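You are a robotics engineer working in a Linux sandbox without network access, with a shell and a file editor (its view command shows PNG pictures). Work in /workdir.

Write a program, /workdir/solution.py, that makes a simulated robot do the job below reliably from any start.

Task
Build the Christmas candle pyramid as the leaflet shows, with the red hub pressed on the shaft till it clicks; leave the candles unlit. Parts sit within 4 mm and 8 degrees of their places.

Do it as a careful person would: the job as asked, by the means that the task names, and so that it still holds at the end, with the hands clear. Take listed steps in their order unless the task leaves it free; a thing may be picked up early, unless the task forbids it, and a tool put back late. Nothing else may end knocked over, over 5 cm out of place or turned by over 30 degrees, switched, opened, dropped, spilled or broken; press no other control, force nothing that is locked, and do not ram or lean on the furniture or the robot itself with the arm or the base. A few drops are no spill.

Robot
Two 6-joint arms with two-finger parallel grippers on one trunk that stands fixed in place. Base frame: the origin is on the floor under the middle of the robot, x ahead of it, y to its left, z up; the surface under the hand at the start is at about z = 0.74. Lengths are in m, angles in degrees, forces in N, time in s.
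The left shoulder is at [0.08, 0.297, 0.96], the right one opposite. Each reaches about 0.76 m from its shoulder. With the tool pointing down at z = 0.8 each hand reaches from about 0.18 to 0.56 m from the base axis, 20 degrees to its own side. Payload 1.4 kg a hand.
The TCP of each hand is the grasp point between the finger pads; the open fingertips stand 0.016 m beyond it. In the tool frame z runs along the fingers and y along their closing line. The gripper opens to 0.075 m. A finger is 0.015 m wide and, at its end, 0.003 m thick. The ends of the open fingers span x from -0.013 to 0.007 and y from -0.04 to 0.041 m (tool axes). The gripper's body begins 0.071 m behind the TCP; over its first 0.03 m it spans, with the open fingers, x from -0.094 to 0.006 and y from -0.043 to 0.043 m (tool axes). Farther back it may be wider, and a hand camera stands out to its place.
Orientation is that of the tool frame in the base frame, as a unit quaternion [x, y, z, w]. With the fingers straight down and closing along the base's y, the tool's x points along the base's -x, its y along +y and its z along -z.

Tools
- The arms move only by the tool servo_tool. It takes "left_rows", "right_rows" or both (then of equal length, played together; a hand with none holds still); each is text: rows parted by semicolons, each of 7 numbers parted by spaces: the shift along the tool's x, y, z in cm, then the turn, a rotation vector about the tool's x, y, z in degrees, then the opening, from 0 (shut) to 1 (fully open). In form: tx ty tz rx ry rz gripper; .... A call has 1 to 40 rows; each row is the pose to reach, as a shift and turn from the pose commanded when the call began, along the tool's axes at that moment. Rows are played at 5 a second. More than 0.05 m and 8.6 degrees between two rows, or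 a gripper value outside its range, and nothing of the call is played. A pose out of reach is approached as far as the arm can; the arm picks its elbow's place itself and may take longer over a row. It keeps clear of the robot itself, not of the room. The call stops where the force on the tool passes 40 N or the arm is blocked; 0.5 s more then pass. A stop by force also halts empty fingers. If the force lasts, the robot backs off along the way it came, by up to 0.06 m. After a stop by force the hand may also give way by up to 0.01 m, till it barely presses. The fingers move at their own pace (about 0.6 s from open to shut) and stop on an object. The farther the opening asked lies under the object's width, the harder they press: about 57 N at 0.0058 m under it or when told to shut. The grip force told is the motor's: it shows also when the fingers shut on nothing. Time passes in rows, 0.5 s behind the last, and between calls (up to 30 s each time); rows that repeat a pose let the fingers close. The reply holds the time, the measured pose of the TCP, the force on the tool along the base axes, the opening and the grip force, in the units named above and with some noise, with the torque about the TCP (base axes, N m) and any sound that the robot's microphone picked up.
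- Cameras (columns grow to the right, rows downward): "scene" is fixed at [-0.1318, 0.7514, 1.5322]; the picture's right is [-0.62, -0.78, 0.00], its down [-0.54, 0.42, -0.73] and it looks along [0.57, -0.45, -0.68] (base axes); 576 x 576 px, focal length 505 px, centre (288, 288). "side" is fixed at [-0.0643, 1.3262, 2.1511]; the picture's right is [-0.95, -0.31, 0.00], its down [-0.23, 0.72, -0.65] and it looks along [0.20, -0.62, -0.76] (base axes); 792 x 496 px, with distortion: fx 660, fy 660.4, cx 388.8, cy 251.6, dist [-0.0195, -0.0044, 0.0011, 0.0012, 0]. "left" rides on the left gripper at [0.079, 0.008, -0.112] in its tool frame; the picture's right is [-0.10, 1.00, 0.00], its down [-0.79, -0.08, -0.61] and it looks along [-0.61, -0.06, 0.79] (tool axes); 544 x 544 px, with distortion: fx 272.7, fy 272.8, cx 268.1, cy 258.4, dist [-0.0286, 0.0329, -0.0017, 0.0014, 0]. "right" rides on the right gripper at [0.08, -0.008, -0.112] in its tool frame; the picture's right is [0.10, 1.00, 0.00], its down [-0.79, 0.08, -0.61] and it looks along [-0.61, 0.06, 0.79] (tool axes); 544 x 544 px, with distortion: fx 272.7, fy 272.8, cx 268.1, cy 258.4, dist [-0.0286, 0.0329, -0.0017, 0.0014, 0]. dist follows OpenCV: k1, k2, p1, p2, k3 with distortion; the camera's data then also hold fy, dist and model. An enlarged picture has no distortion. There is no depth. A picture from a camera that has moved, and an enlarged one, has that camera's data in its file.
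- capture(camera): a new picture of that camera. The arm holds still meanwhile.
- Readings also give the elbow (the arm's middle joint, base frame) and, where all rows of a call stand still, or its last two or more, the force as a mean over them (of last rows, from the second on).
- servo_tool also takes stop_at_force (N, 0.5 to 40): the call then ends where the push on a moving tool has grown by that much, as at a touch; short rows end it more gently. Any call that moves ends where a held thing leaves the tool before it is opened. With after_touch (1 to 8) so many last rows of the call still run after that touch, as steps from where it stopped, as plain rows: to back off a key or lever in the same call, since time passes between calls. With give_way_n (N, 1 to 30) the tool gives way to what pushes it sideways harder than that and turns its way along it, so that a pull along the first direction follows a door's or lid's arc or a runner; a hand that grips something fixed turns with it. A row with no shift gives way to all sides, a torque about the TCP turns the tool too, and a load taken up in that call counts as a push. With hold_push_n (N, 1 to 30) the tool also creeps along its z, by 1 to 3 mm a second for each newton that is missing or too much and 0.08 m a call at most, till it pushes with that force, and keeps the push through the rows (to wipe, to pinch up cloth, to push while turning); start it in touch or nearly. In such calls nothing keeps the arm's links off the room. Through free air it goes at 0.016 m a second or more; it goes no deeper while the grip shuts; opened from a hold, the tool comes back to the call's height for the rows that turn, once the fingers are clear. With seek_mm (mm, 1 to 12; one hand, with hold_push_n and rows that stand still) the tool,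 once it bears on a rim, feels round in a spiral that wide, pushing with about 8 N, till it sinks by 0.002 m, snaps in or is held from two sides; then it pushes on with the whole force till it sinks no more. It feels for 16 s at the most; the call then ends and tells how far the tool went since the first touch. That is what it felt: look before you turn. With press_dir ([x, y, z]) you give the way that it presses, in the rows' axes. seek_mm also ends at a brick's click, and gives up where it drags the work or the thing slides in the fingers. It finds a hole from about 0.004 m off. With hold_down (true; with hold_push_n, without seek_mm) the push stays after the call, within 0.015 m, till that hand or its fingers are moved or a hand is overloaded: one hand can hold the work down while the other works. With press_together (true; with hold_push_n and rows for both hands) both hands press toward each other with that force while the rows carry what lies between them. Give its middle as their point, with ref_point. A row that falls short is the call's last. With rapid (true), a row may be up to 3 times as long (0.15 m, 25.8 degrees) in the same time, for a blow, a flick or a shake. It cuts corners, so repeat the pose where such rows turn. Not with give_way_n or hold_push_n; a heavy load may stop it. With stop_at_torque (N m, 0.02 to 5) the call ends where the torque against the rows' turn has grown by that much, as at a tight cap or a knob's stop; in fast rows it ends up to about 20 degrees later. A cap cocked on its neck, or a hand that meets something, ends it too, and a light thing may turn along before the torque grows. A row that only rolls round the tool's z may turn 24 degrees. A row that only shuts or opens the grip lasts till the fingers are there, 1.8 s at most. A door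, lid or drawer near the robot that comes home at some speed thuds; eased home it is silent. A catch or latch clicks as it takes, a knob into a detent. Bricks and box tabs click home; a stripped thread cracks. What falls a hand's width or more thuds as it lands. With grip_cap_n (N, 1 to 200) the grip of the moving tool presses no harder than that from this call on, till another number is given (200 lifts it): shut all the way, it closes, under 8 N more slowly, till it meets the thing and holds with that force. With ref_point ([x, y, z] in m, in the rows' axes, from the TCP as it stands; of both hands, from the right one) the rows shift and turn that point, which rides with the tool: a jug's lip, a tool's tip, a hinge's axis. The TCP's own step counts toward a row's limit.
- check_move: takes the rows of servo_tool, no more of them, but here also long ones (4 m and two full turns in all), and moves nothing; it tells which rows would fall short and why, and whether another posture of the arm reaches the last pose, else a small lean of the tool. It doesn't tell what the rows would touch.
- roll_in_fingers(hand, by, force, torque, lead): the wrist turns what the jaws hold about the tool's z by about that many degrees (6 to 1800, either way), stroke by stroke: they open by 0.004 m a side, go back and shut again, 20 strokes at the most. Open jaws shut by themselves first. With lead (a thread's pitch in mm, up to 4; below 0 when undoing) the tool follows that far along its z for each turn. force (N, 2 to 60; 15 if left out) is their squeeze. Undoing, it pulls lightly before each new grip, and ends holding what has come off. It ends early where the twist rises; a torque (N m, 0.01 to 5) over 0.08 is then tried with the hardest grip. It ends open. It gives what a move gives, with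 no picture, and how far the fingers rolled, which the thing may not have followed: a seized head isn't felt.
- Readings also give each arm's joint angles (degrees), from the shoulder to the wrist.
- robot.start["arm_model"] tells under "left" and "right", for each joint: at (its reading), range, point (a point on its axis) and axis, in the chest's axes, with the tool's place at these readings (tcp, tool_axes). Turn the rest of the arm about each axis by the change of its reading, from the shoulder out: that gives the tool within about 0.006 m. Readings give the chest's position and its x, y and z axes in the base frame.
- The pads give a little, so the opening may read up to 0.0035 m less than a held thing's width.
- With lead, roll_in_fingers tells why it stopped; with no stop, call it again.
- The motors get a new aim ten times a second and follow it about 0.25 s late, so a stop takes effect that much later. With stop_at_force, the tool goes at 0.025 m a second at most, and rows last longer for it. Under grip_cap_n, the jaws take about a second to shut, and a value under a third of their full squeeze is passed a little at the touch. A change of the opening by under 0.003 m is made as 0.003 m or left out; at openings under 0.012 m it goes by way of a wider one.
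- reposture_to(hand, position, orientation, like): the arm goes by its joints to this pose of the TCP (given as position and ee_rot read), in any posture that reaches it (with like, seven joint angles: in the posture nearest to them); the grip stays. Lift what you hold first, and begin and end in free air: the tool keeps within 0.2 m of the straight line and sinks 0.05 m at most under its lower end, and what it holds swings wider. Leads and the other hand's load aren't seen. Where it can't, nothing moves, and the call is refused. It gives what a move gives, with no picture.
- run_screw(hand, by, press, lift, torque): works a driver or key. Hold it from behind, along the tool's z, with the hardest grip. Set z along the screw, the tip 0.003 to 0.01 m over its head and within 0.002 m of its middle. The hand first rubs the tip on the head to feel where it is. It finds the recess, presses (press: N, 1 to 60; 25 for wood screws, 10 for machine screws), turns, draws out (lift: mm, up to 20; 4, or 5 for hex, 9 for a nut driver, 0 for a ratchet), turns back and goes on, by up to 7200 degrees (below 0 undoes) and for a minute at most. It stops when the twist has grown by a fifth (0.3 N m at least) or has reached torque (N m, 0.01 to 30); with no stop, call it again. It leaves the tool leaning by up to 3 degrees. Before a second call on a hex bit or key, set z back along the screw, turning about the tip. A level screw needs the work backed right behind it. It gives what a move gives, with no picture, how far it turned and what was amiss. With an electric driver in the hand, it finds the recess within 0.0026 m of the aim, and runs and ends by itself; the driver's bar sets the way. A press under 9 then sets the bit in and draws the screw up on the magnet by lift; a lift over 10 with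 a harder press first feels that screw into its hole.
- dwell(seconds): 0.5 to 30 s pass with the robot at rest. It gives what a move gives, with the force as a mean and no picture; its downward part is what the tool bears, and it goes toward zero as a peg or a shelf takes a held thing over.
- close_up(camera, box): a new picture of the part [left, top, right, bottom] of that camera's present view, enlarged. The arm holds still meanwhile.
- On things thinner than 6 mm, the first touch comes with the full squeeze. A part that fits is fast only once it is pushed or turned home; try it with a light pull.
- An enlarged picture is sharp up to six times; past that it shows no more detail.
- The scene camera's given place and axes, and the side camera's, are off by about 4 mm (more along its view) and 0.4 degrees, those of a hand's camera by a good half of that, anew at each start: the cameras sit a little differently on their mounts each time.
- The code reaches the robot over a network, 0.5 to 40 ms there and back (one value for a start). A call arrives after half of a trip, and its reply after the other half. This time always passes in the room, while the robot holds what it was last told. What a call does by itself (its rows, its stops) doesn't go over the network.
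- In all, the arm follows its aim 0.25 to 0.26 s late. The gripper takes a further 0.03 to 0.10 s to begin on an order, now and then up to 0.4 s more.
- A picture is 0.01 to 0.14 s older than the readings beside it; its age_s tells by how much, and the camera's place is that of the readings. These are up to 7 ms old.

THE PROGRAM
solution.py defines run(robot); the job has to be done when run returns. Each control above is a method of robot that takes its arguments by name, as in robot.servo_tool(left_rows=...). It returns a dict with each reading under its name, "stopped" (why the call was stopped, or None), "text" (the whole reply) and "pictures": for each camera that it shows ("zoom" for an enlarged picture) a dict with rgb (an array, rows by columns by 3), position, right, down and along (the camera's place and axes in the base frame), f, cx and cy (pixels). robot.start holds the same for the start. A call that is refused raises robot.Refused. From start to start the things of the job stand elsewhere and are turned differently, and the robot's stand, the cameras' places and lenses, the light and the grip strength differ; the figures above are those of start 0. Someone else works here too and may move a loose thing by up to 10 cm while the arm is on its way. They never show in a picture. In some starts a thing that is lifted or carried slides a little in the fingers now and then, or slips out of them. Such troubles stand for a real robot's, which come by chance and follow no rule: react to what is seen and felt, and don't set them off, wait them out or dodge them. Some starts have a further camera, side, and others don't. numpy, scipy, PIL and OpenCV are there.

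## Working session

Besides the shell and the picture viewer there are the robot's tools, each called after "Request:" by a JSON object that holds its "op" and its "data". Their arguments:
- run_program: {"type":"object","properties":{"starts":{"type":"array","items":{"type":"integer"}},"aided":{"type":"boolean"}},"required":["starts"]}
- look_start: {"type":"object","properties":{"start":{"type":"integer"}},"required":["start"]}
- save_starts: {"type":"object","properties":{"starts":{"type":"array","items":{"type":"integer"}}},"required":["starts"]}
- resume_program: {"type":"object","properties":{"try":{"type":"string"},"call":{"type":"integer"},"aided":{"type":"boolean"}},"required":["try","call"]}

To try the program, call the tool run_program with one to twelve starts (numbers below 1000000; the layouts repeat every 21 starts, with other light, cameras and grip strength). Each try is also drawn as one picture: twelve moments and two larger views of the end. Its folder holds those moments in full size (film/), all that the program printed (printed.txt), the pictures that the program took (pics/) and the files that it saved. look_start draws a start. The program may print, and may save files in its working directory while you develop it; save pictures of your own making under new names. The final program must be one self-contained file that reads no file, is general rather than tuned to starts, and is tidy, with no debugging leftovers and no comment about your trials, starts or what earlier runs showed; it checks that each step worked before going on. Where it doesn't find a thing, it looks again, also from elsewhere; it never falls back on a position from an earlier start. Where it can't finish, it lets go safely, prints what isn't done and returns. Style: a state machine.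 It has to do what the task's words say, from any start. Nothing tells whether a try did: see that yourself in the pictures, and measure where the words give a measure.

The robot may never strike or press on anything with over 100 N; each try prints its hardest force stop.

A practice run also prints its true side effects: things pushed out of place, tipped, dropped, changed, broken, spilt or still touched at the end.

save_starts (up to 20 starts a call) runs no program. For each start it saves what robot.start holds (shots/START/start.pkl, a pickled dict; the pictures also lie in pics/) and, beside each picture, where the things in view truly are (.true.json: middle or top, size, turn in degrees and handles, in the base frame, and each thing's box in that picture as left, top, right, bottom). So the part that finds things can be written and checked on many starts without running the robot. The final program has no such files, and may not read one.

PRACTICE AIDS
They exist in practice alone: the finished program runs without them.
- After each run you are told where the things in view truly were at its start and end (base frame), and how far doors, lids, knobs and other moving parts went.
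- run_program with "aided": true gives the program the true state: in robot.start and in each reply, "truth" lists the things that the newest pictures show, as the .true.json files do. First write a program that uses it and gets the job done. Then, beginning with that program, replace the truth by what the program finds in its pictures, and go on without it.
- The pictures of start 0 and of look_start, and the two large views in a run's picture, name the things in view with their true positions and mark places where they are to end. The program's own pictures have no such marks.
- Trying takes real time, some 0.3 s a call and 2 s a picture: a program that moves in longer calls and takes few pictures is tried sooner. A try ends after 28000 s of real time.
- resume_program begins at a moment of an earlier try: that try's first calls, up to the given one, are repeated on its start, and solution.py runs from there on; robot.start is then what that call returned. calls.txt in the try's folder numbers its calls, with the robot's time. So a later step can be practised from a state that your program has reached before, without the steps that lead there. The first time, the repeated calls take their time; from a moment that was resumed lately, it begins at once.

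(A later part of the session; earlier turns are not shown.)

View /workdir/tmp/a.png

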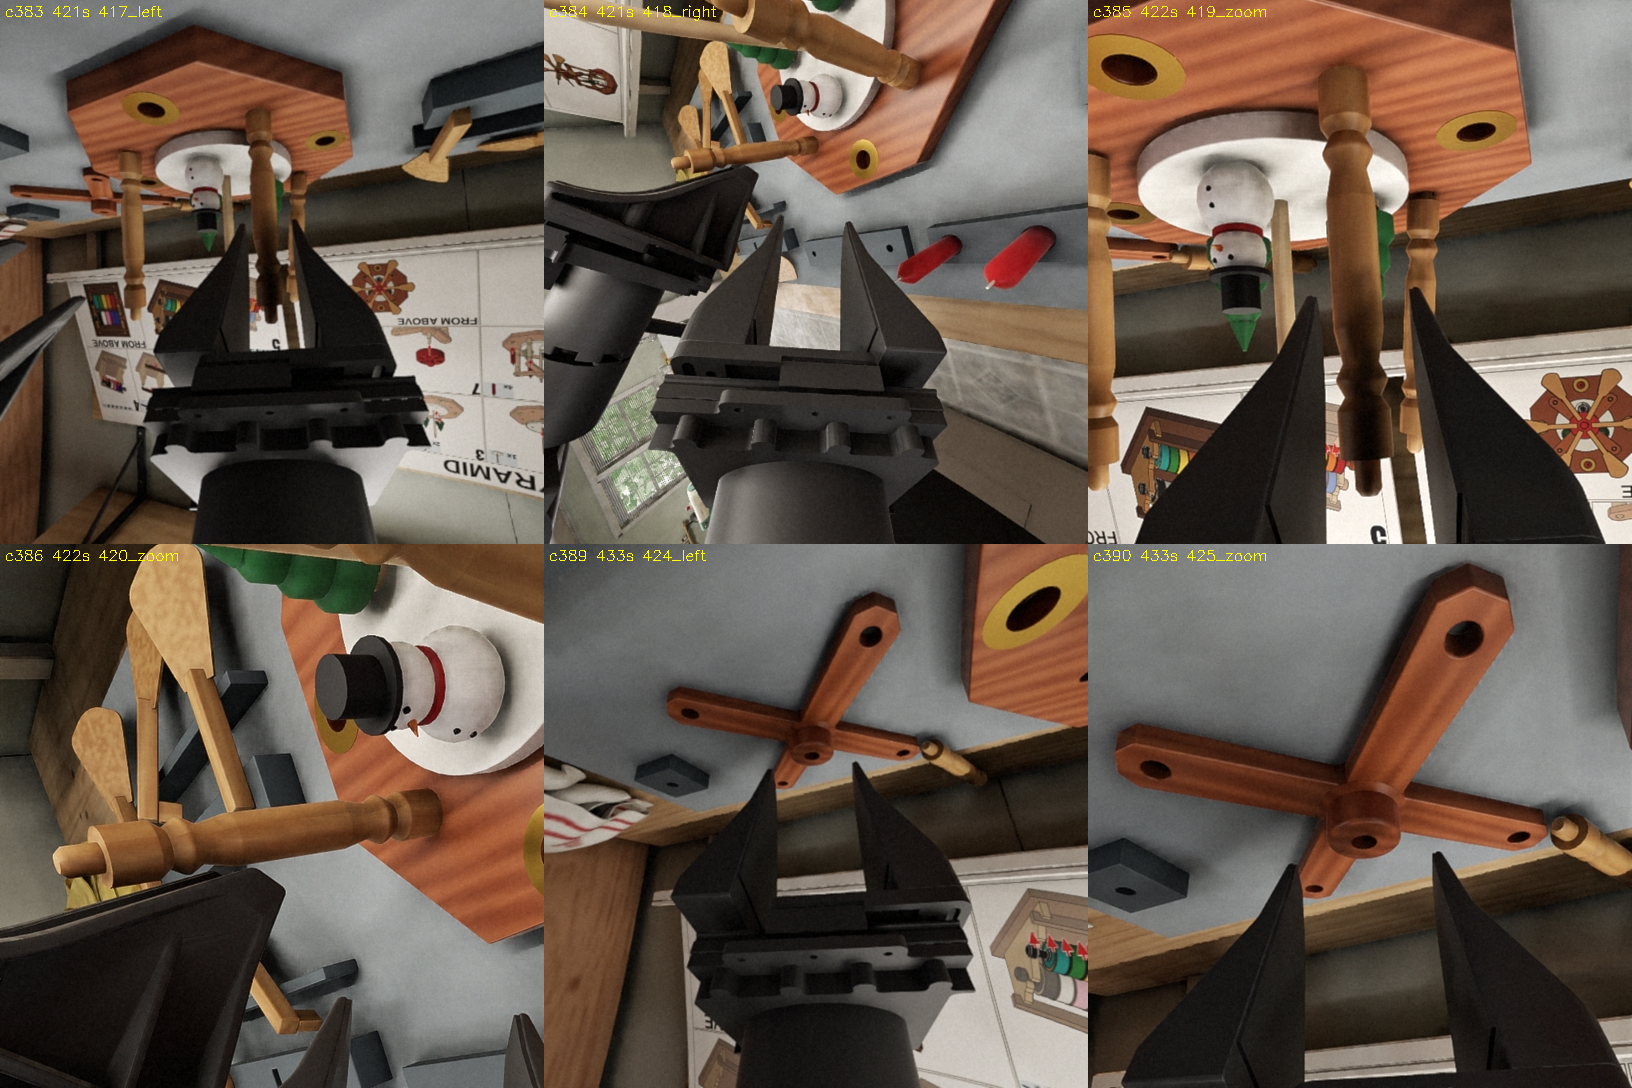

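```bash
cd /workdir; ls runs | tail -30; sed -n 380,395p runs/047_start242/calls.txt | cut -c1-400; cat dev/probe.py; wc -l src/*
```

```text
043_start203
043_start205
043_start208
044_start192
044_start199
045_start192
046_start191
046_start195
046_start198
046_start201
046_start202
046_start204
046_start206
046_start207
046_start209
046_start211
046_start213
046_start220
047_start231
047_start235
047_start236
047_start238
047_start239
047_start242
047_start245
047_start247
047_start250
047_start255
047_start262
047_start269
380 418.6 s servo_tool
381 419.7 s servo_tool
382 421.4 s servo_tool
383 421.4 s capture
384 421.4 s capture
385 421.5 s close_up
386 421.5 s close_up
387 427.3 s servo_tool
388 432.6 s servo_tool
389 432.6 s capture
390 432.6 s close_up
391 434.0 s servo_tool
392 435.3 s servo_tool
393 436.0 s servo_tool
394 436.1 s capture
395 436.1 s close_up
def run(robot):
    print(robot.start['text']); print(robot.start['stopped'])
   178 src/a_geo.py
   217 src/b_shape.py
   119 src/c_parts.py
   318 src/d_see.py
   281 src/e_find.py
   267 src/f_arm.py
   156 src/g_plan.py
   427 src/h_world.py
   293 src/i_grips.py
   412 src/j_hands.py
   345 src/k_job.py
  3013 total
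```

```bash
cd /workdir; export OMP_NUM_THREADS=1 OPENBLAS_NUM_THREADS=1; cat dev/pc.py; python3 dev/pc.py 047_start242 270 6 230 386 1 whole; cat runs/047_start242/printed.txt | head -30
```

```text
# pc.py RUN SIZE COLS call0 call1 [step] [kind] : montage of a run's own pictures by call -> tmp/a.png
import sys,glob,cv2,numpy as np,os
def index(run):
    d=f'/workdir/runs/{run}'
    fs=sorted((int(os.path.basename(f).split('_')[0]),f) for f in glob.glob(d+'/pics/*.png')); fs=[x for x in fs if x[0]]
    cs=[l.split() for l in open(d+'/calls.txt')]; cs=[(int(p[0]),float(p[1])) for p in cs if len(p)>3 and p[3] in('capture','close_up')]
    assert len(fs)==len(cs),(len(fs),len(cs))
    return [(c,t,n,f) for (c,t),(n,f) in zip(cs,fs)]
if __name__=='__main__':
    run,size,cols,a,b=sys.argv[1],*map(int,sys.argv[2:6]); step=int(sys.argv[6]) if len(sys.argv)>6 else 1; kind=sys.argv[7] if len(sys.argv)>7 else ''
    fs=[x for x in index(run) if a<=x[0]<=b and (kind in x[3] if kind!='whole' else 'zoom' not in x[3])][::step]; ims=[]
    for c,t,n,f in fs:
        im=cv2.resize(cv2.imread(f),(size,size),interpolation=cv2.INTER_AREA); cv2.putText(im,f'c{c} {t:.0f}s '+os.path.basename(f)[:-4],(4,16),0,.5,(0,255,255),1); ims.append(im)
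    ims+=[ims[0]*0]*(-len(ims)%cols)
    cv2.imwrite('/workdir/tmp/a.png',np.vstack([np.hstack(ims[k:k+cols]) for k in range(0,len(ims),cols)])); print(len(fs))
42
Not done: pillar (1). Last trouble: no grip brings the pillar to its place.
```

```bash
cd /workdir; cat src/k_job.py
```

```text
# ---------------------------------------------------------------------------------------------
# The job as a state machine. Each state is a method that returns the next state.
# ---------------------------------------------------------------------------------------------

Step = collections.namedtuple('Step', 'name seats pivot')
LOOSELY, SQUARELY = vec(2.3, 2.3, 1.4, 1.8, 1.8, 1.8), vec(1, 1, 1, 1, 1, 0.7)
MOST_STATES, MOST_TROUBLES, MOST_TROUBLES_IN_A_ROW = 700, 40, 9


class NoRoute(NoWay):
    """No grips have been found that bring a part to its seat."""


class Job:
    def __init__(self, robot):
        self.robot, self.world = robot, World(robot)
        self.hands = Hands(self.world)
        self.base, self.turntable, self.snowman, self.cross, self.hub = (
            self.world.named(name)[0] for name in ('base', 'turntable', 'snowman', 'cross', 'hub'))
        base, turntable = self.base, self.turntable

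        def seats(carrier, radius, angles, z, *sizes):
            return [Seat(carrier, pose(polar(radius * MM, angle * DEG, z * MM), rz(angle * DEG)), *sizes) for angle in angles]

        self.steps = [Step('turntable', seats(base, 0, [0], 6, 12), None),
                      Step('snowman', seats(turntable, 35, [180], 16, 7), turntable),
                      Step('tree', seats(turntable, 35, [60, -60], 16, 7), turntable),
                      Step('pillar', seats(base, 73.5, [45, -45, 135, -135], 8, 10), None),
                      Step('cross', seats(base, 0, [0], 133, 12, 2, 56), None),
                      Step('candle', seats(base, 85, [0, 90, -90, 180], 6, 12), base),
                      Step('hub', seats(turntable, 0, [30], 165, 15, 6), turntable),
                      Step('paddle', seats(self.hub, 19, range(0, 360, 60), 7, 13), turntable)]
        self.step, self.route, self.trouble, self.motion = None, NO_ROUTE, None, None
        self.shaken, self.heading, self.most_seated = False, None, 0
        self.tries, self.troubles, self.surveys = collections.Counter(), 0, 0

    def run(self, state=None):
        state = state or self.survey
        for _ in range(MOST_STATES):
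            log('==', state.__name__, 'call', self.robot.n, 'cpu %.0f' % time.process_time())
            try:
                state = state()
            except Exception as trouble:
                log('!! trouble', repr(trouble), '' if isinstance(trouble, (Blocked, Lost)) else __import__('traceback').format_exc())
                self.trouble, self.troubles, self.shaken = trouble, self.troubles + 1, self.shaken or not isinstance(trouble, NoWay)
                state = self.recover if self.troubles < MOST_TROUBLES and self.may('recover', MOST_TROUBLES_IN_A_ROW) else None
            if state is None:
                break
        self.finish()

    def may(self, what, most):
        """Counts a try at something since the last part was seated. Returns whether it is allowed."""
        self.tries[what] += 1
        return self.tries[what] <= most

    def free_seats(self, step):
        return [seat for seat in step.seats if not any(part.seat is seat for part in self.world.parts)]

    # ----- finding the parts

    def survey(self):
        """Looks over the whole kit, checks what is known of each part and searches for the others."""
        world, views = self.world, []
        left, right = world.arms
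        if not world.things:
            right.glide(right.stand @ pose((0.27, -0.22, 1.02), tool_axes(0, 0)), 30 * MM)
        for arm in world.arms:
            if arm.gain is None and arm is right:
                right.anchor = left.stand @ pose(right.root)
                right.moved_to(right.reading)
            if arm.gain is None:
                world.find_tray(arm)
            else:
                arm.forget()
            stations = [(spot + world.rng.normal(0, 0.015, 2) * bool(self.surveys), slant + world.rng.normal(0, 0.15, 2) * bool(self.surveys), spin)
                        for spot, slant, spin in STATIONS[arm.side]]
            taken = world.tour(arm, stations, 0.35)
            if len(taken) < len(stations):
                world.find_tray(arm)
                taken = world.tour(arm, stations, 0.35)
            views += taken
        unchecked = [thing for thing in world.things if not world.holder(thing)]
        for _ in range(4):
            for thing in sorted(unchecked, key=lambda thing: len(thing.chain())):
                if all(part.known for part in thing.chain()):
                    unchecked.remove(thing)
                    self.check(thing, views)
            self.search_seats(views)
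            if len(world.things) == len(world.parts) and not unchecked:
                break
            world.find(views, *WHOLE_KIT)
        self.shaken = False
        self.surveys += 1
        return self.survey if len(world.things) < len(world.parts) and self.may('search', 1) else self.choose

    def check(self, thing, views):
        """What has been built is given up only after a closer look. While it sits, it stays where it was measured."""
        def sits():
            return not thing.seat or self.fixed(thing) or thing.seat.takes(thing, LOOSELY)

        if thing is self.turntable and thing.seat:
            self.world.find_turn(thing, self.hub, views)
        measured = thing.local
        shown = self.world.confirm(thing, thing.T, views, True)
        if not (shown and sits()) and (thing.seat or len(self.world.riders(thing)) > 1):
            shown = self.hands.examine(thing)
            log('   examined', thing.kind.name, shown, thing.seat and thing.seat.miss(thing) / vec(MM, MM, MM, DEG, DEG, DEG))
        elif thing.seat:
            thing.local = measured
        if not shown:
            thing.lose()
        elif not sits():
            thing.unseat()

    def fixed(self, thing):
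        """Whether later parts sit on the thing, and so show that it sits well, or shut it in."""
        if thing.kind.name in ('pillar', 'tree', 'snowman'):
            return bool(self.cross.seat)
        return thing in (self.turntable, self.cross, self.hub) and self.hub.fast or len(self.world.riders(thing)) > 1

    def search_seats(self, views):
        """A part that has slipped from the fingers may have fallen into its place."""
        for step in self.steps:
            for seat in self.free_seats(step):
                if not (seat.carrier.seat or seat.carrier is self.base and self.base.known):
                    continue
                loose = [part for part in self.world.named(step.name) if not part.parent]
                part = next((part for part in loose if part.known and seat.takes(part, LOOSELY)), None) or next(
                    (part for part in loose if not part.known), None)
                known = part and part.known
                if known or part and self.world.confirm(part, seat.T, views, False, 0.42):
                    shown = self.hands.examine(part)
                    part.known = shown or known
                    if shown:
                        part.attach(seat.carrier, part.covariance)
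                        part.seat = seat
                        if not (seat.takes(part, 1.15) or self.fixed(part) and seat.takes(part, vec(2, 2, 1.2, 2, 2, 99))):
                            part.unseat()

    # ----- the leaflet's steps

    def choose(self):
        """Takes up the first step that isn't done."""
        world, base = self.world, self.base
        seated = sum(bool(part.seat) for part in world.parts)
        if seated > self.most_seated:
            self.most_seated, self.tries = seated, collections.Counter()
            for arm in world.arms:
                arm.shyness /= 2
        if self.shaken:
            return self.survey
        self.step = next((step for step in self.steps if self.free_seats(step)), None)
        if self.hub.seat and not self.hub.fast:
            return self.press
        if self.step is None:
            return self.inspect
        if self.step.name not in ('hub', 'paddle') and not self.tries['turn'] and not world.loads() and base.known:
            twist = 0 if self.heading is None else wrap(yaw_of(base.T) - self.heading)
            if abs(twist) > 12 * DEG and self.may('turn back', 3):
                self.motion = base, -twist, np.zeros(3)
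                return self.steer
            if base.T[0, 3] > 18 * MM and self.may('shift', 2):
                self.motion = base, 0.0, vec(0, np.clip(base.T[1, 3], -20 * MM, 20 * MM), 0) - base.T[:3, 3] * (1, 1, 0)
                return self.steer
        return self.plan

    def router(self, tight=False):
        """Parts that lie on the base come first, and so do seats at the back, as the parts in front would be in the way."""
        world, step = self.world, self.step
        things = [thing for thing in world.named(step.name) if thing.known and not thing.seat]
        if not things or not all(part.known for part in step.seats[0].carrier.chain()):
            raise NoWay('not in sight: ' + ', '.join(part.kind.name for part in world.parts if not part.known))
        things = ([thing for thing in things if world.holder(thing)]
                  or [thing for thing in things if norm((thing.middle - self.base.middle)[:2]) < 100 * MM and thing.failures < 4]
                  or [thing for thing in things if not buried(world, thing)] or things)
        seats = self.free_seats(step)
        if step.name in ('pillar', 'tree'):
            farthest = max(seat.T[0, 3] for seat in seats)
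            seats = [seat for seat in seats if seat.T[0, 3] > farthest - 40 * MM]
        return Router(world, things, seats[:1] if step.name == 'candle' else seats, step.pivot or self.base, self.route, tight)

    def turns(self):
        """The turns of the step's pivot that are worth a thought."""
        span = 0 if not self.step.pivot else 90 if self.step.pivot is self.base else 45 if self.step.name == 'hub' else 180
        return [turn * DEG for turn in range(15 - span, span, 15) if turn]

    def plan(self):
        """Chooses how the next part gets to its seat. The longer that takes, the less it asks of a route."""
        world, step = self.world, self.step
        if step.name == 'snowman' and self.snowman.known:
            self.hands.study(self.snowman)
        t0 = time.time()  # dev
        turns, good = self.turns(), GOOD - max(self.tries['pass'] + self.tries['turn'] - 2, 0) * MM
        route = self.router().best(turns, good)
        if not route.score or route.score < 3 * MM and not world.loads():
            tight = self.router(tight=True).best(turns, good)
            route = tight if tight.score > 1.4 * route.score else route
        log('   route', step.name, '%.1f' % (route.score * 1000), [(g.arm.side, round(math.acos(-g.G[2, 2]) / DEG), np.round(apply(g.G, (-.003, 0, .006)) * 1000)) for g in route.grips], 'turn %.0f' % (route.turn / DEG), '%.1fs' % (time.time() - t0))
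        if not route.score:
            return self.uncover
        self.route = route
        if route.turn and not (route.grips and (world.loads() or self.router().spoils(route))):
            self.tries['turn'] += 1
            self.motion = step.pivot, route.turn, np.zeros(3)
            return self.steer
        return self.take if not world.holder(route.thing) else self.hand_over if route.grips else self.put

    def uncover(self):
        """A paddle that lies under the fan may come free between two of those that are fitted.
        A part for which there is still no grip may have been mistaken, and is searched for anew."""
        router, turn = self.router(tight=True), 0
        if self.step.name == 'paddle' and not router.holder and self.may('uncover', 4):
            turn = router.uncovering(self.turns())
        if not turn:
            if router.holder:
                router.holder.held.dead_ends += [grip.G for grip in self.route.grips[:1]]
            elif not self.may('trust', 2):
                router.things[0].lose()
            raise NoRoute('no grip brings the %s to its place' % self.step.name)
        self.motion = self.turntable, turn, np.zeros(3)
        return self.steer

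    def steer(self):
        """Turns the rotor or the base, or shifts the base, stroke by stroke."""
        world = self.world
        carrier, turn, shift = self.motion
        handles = world.riders(self.hub) if carrier is self.turntable and self.hub.fast else [carrier]
        handle, grip, share = stroke(world, handles, carrier, turn, shift)
        if not grip:
            raise NoWay('the %s cannot be moved' % carrier.kind.name)
        log('   stroke', carrier.kind.name, handle.kind.name, grip.arm.side, 'lean %.0f' % (math.acos(-grip.G[2, 2]) / DEG), 'at', grip.G[:3, 3] * 1000, '%.0f' % (turn / DEG), shift * 1000, 'share %.2f' % share, '%.1f' % (grip.score * 1000))
        before = carrier.T
        if carrier is self.base and self.heading is None:
            self.heading = yaw_of(before)
        self.hands.steer(handle, carrier, grip, turn * share, shift * share)
        moved = gap(before, carrier.T)
        log('   moved', moved[:3] * 1000, moved[3:] / DEG)
        self.motion = carrier, turn and turn - moved[5], shift * (1 - share)
        more = abs(self.motion[1]) > 7 * DEG or share < 1 and np.any(shift)
        return self.steer if more and self.may('stroke', 12) else self.plan if world.loads() else self.choose

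    def take(self):
        thing, grip = self.route.thing, self.route.grips[0]
        thing.misses.append(grip.G)
        self.hands.take(thing, grip)
        thing.misses.clear()
        return self.plan

    def hand_over(self):
        thing, grip = self.route.thing, self.route.grips[1]
        self.tries['pass'] += 1
        thing.misses.append(grip.G)
        self.hands.hand_over(thing, grip, self.route.posture)
        thing.misses.clear()
        return self.plan

    def put(self):
        """The cross slides down the shaft, over its shoulder, before it meets the pillars."""
        thing, guides = self.route.thing, []
        arm = self.world.holder(thing)
        score, seat, T = self.router().seating(0.0)
        log('   put', arm.side, 'lean %.0f' % (math.acos(-T[2, 2]) / DEG), seat.T[:3, 3] * 1000, '%.1f' % (score * 1000))
        if thing is self.cross:
            axes = (inv(self.turntable.T) @ seat.T)[:3, :3]
            guides = [Seat(self.turntable, pose(EZ * z * MM, axes), 8, 5.5) for z in (172, 156)]
        clicks = arm.clicks
        self.hands.put(arm, guides + [seat], T)
        self.hub.fast |= thing is self.hub and arm.clicks > clicks
        return self.plan if arm.held else self.verify

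    def verify(self):
        """A part that doesn't sit well is taken out and put in again."""
        thing, leeway = self.route.thing, 1.0
        if thing is self.snowman:
            self.hands.study(thing)
            leeway = SQUARELY if self.tries['again'] < 2 else leeway
        sits = thing.fast or thing.seat.takes(thing, leeway) or self.hands.examine(thing) and thing.seat.takes(thing, 1.15 * leeway)
        if not sits and self.may('again', 4):
            thing.unseat()
        return self.choose

    def press(self):
        grip = pressing_grip(self.world, self.hub)
        if not grip or not self.may('press', 4):
            raise NoWay('the hub cannot be pressed home')
        clicks = grip.arm.clicks
        try:
            self.hands.press(self.hub, grip)
        finally:
            self.hub.fast = grip.arm.clicks > clicks
        self.hub.fast |= self.tries['press'] > 1 and self.hub.seat.miss(self.hub)[2] > -0.7 * MM
        if self.hub.fast:
            self.hub.local = inv(self.turntable.T) @ self.hub.seat.goal(self.hub)
        return self.choose

    def inspect(self):
        """Brings the snowman to the front and looks everything over once more."""
        turn = -yaw_of(self.turntable.local)
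        if abs(turn) > 5 * DEG and self.may('front', 3):
            self.motion = self.turntable, turn, np.zeros(3)
            return self.steer
        return self.survey if self.may('inspect', 1) else None

    # ----- troubles and the end

    def recover(self):
        """Frees the hands. A part that is still in one is kept, unless it can't be made out or fails again and again."""
        self.hands.get_free(self.trouble)
        if self.route.thing:
            self.route.thing.failures += 1
        patience = 2 if isinstance(self.trouble, NoRoute) else 4
        for arm in self.world.arms:
            if arm.held:
                if not self.hands.regain(arm) or not arm.held.failures % patience:
                    return self.lay_down
                if not isinstance(self.trouble, Lost) or self.trouble.thing is arm.held:
                    return self.plan
        return self.survey

    def lay_down(self):
        self.hands.lay_down(next(arm for arm in self.world.arms if arm.held))
        return self.survey

    def finish(self):
        """Empties the hands, takes them away and tells what isn't done."""
        for arm in self.world.arms:
            if arm.held:
                    self.hands.lay_down(arm)
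            for arm in self.world.arms:
                arm.held = None
            self.hands.get_free(self.trouble)
        for arm in self.world.arms:
                self.world.park(arm)
        undone = ['%s (%d)' % (step.name, len(self.free_seats(step))) for step in self.steps if self.free_seats(step)]
        undone += ['pressing the hub'] * (not self.hub.fast)
        print('Not done: %s. Last trouble: %s.' % (', '.join(undone), self.trouble) if undone else 'The pyramid is built.')


def run(robot):
    Job(robot).run()
```

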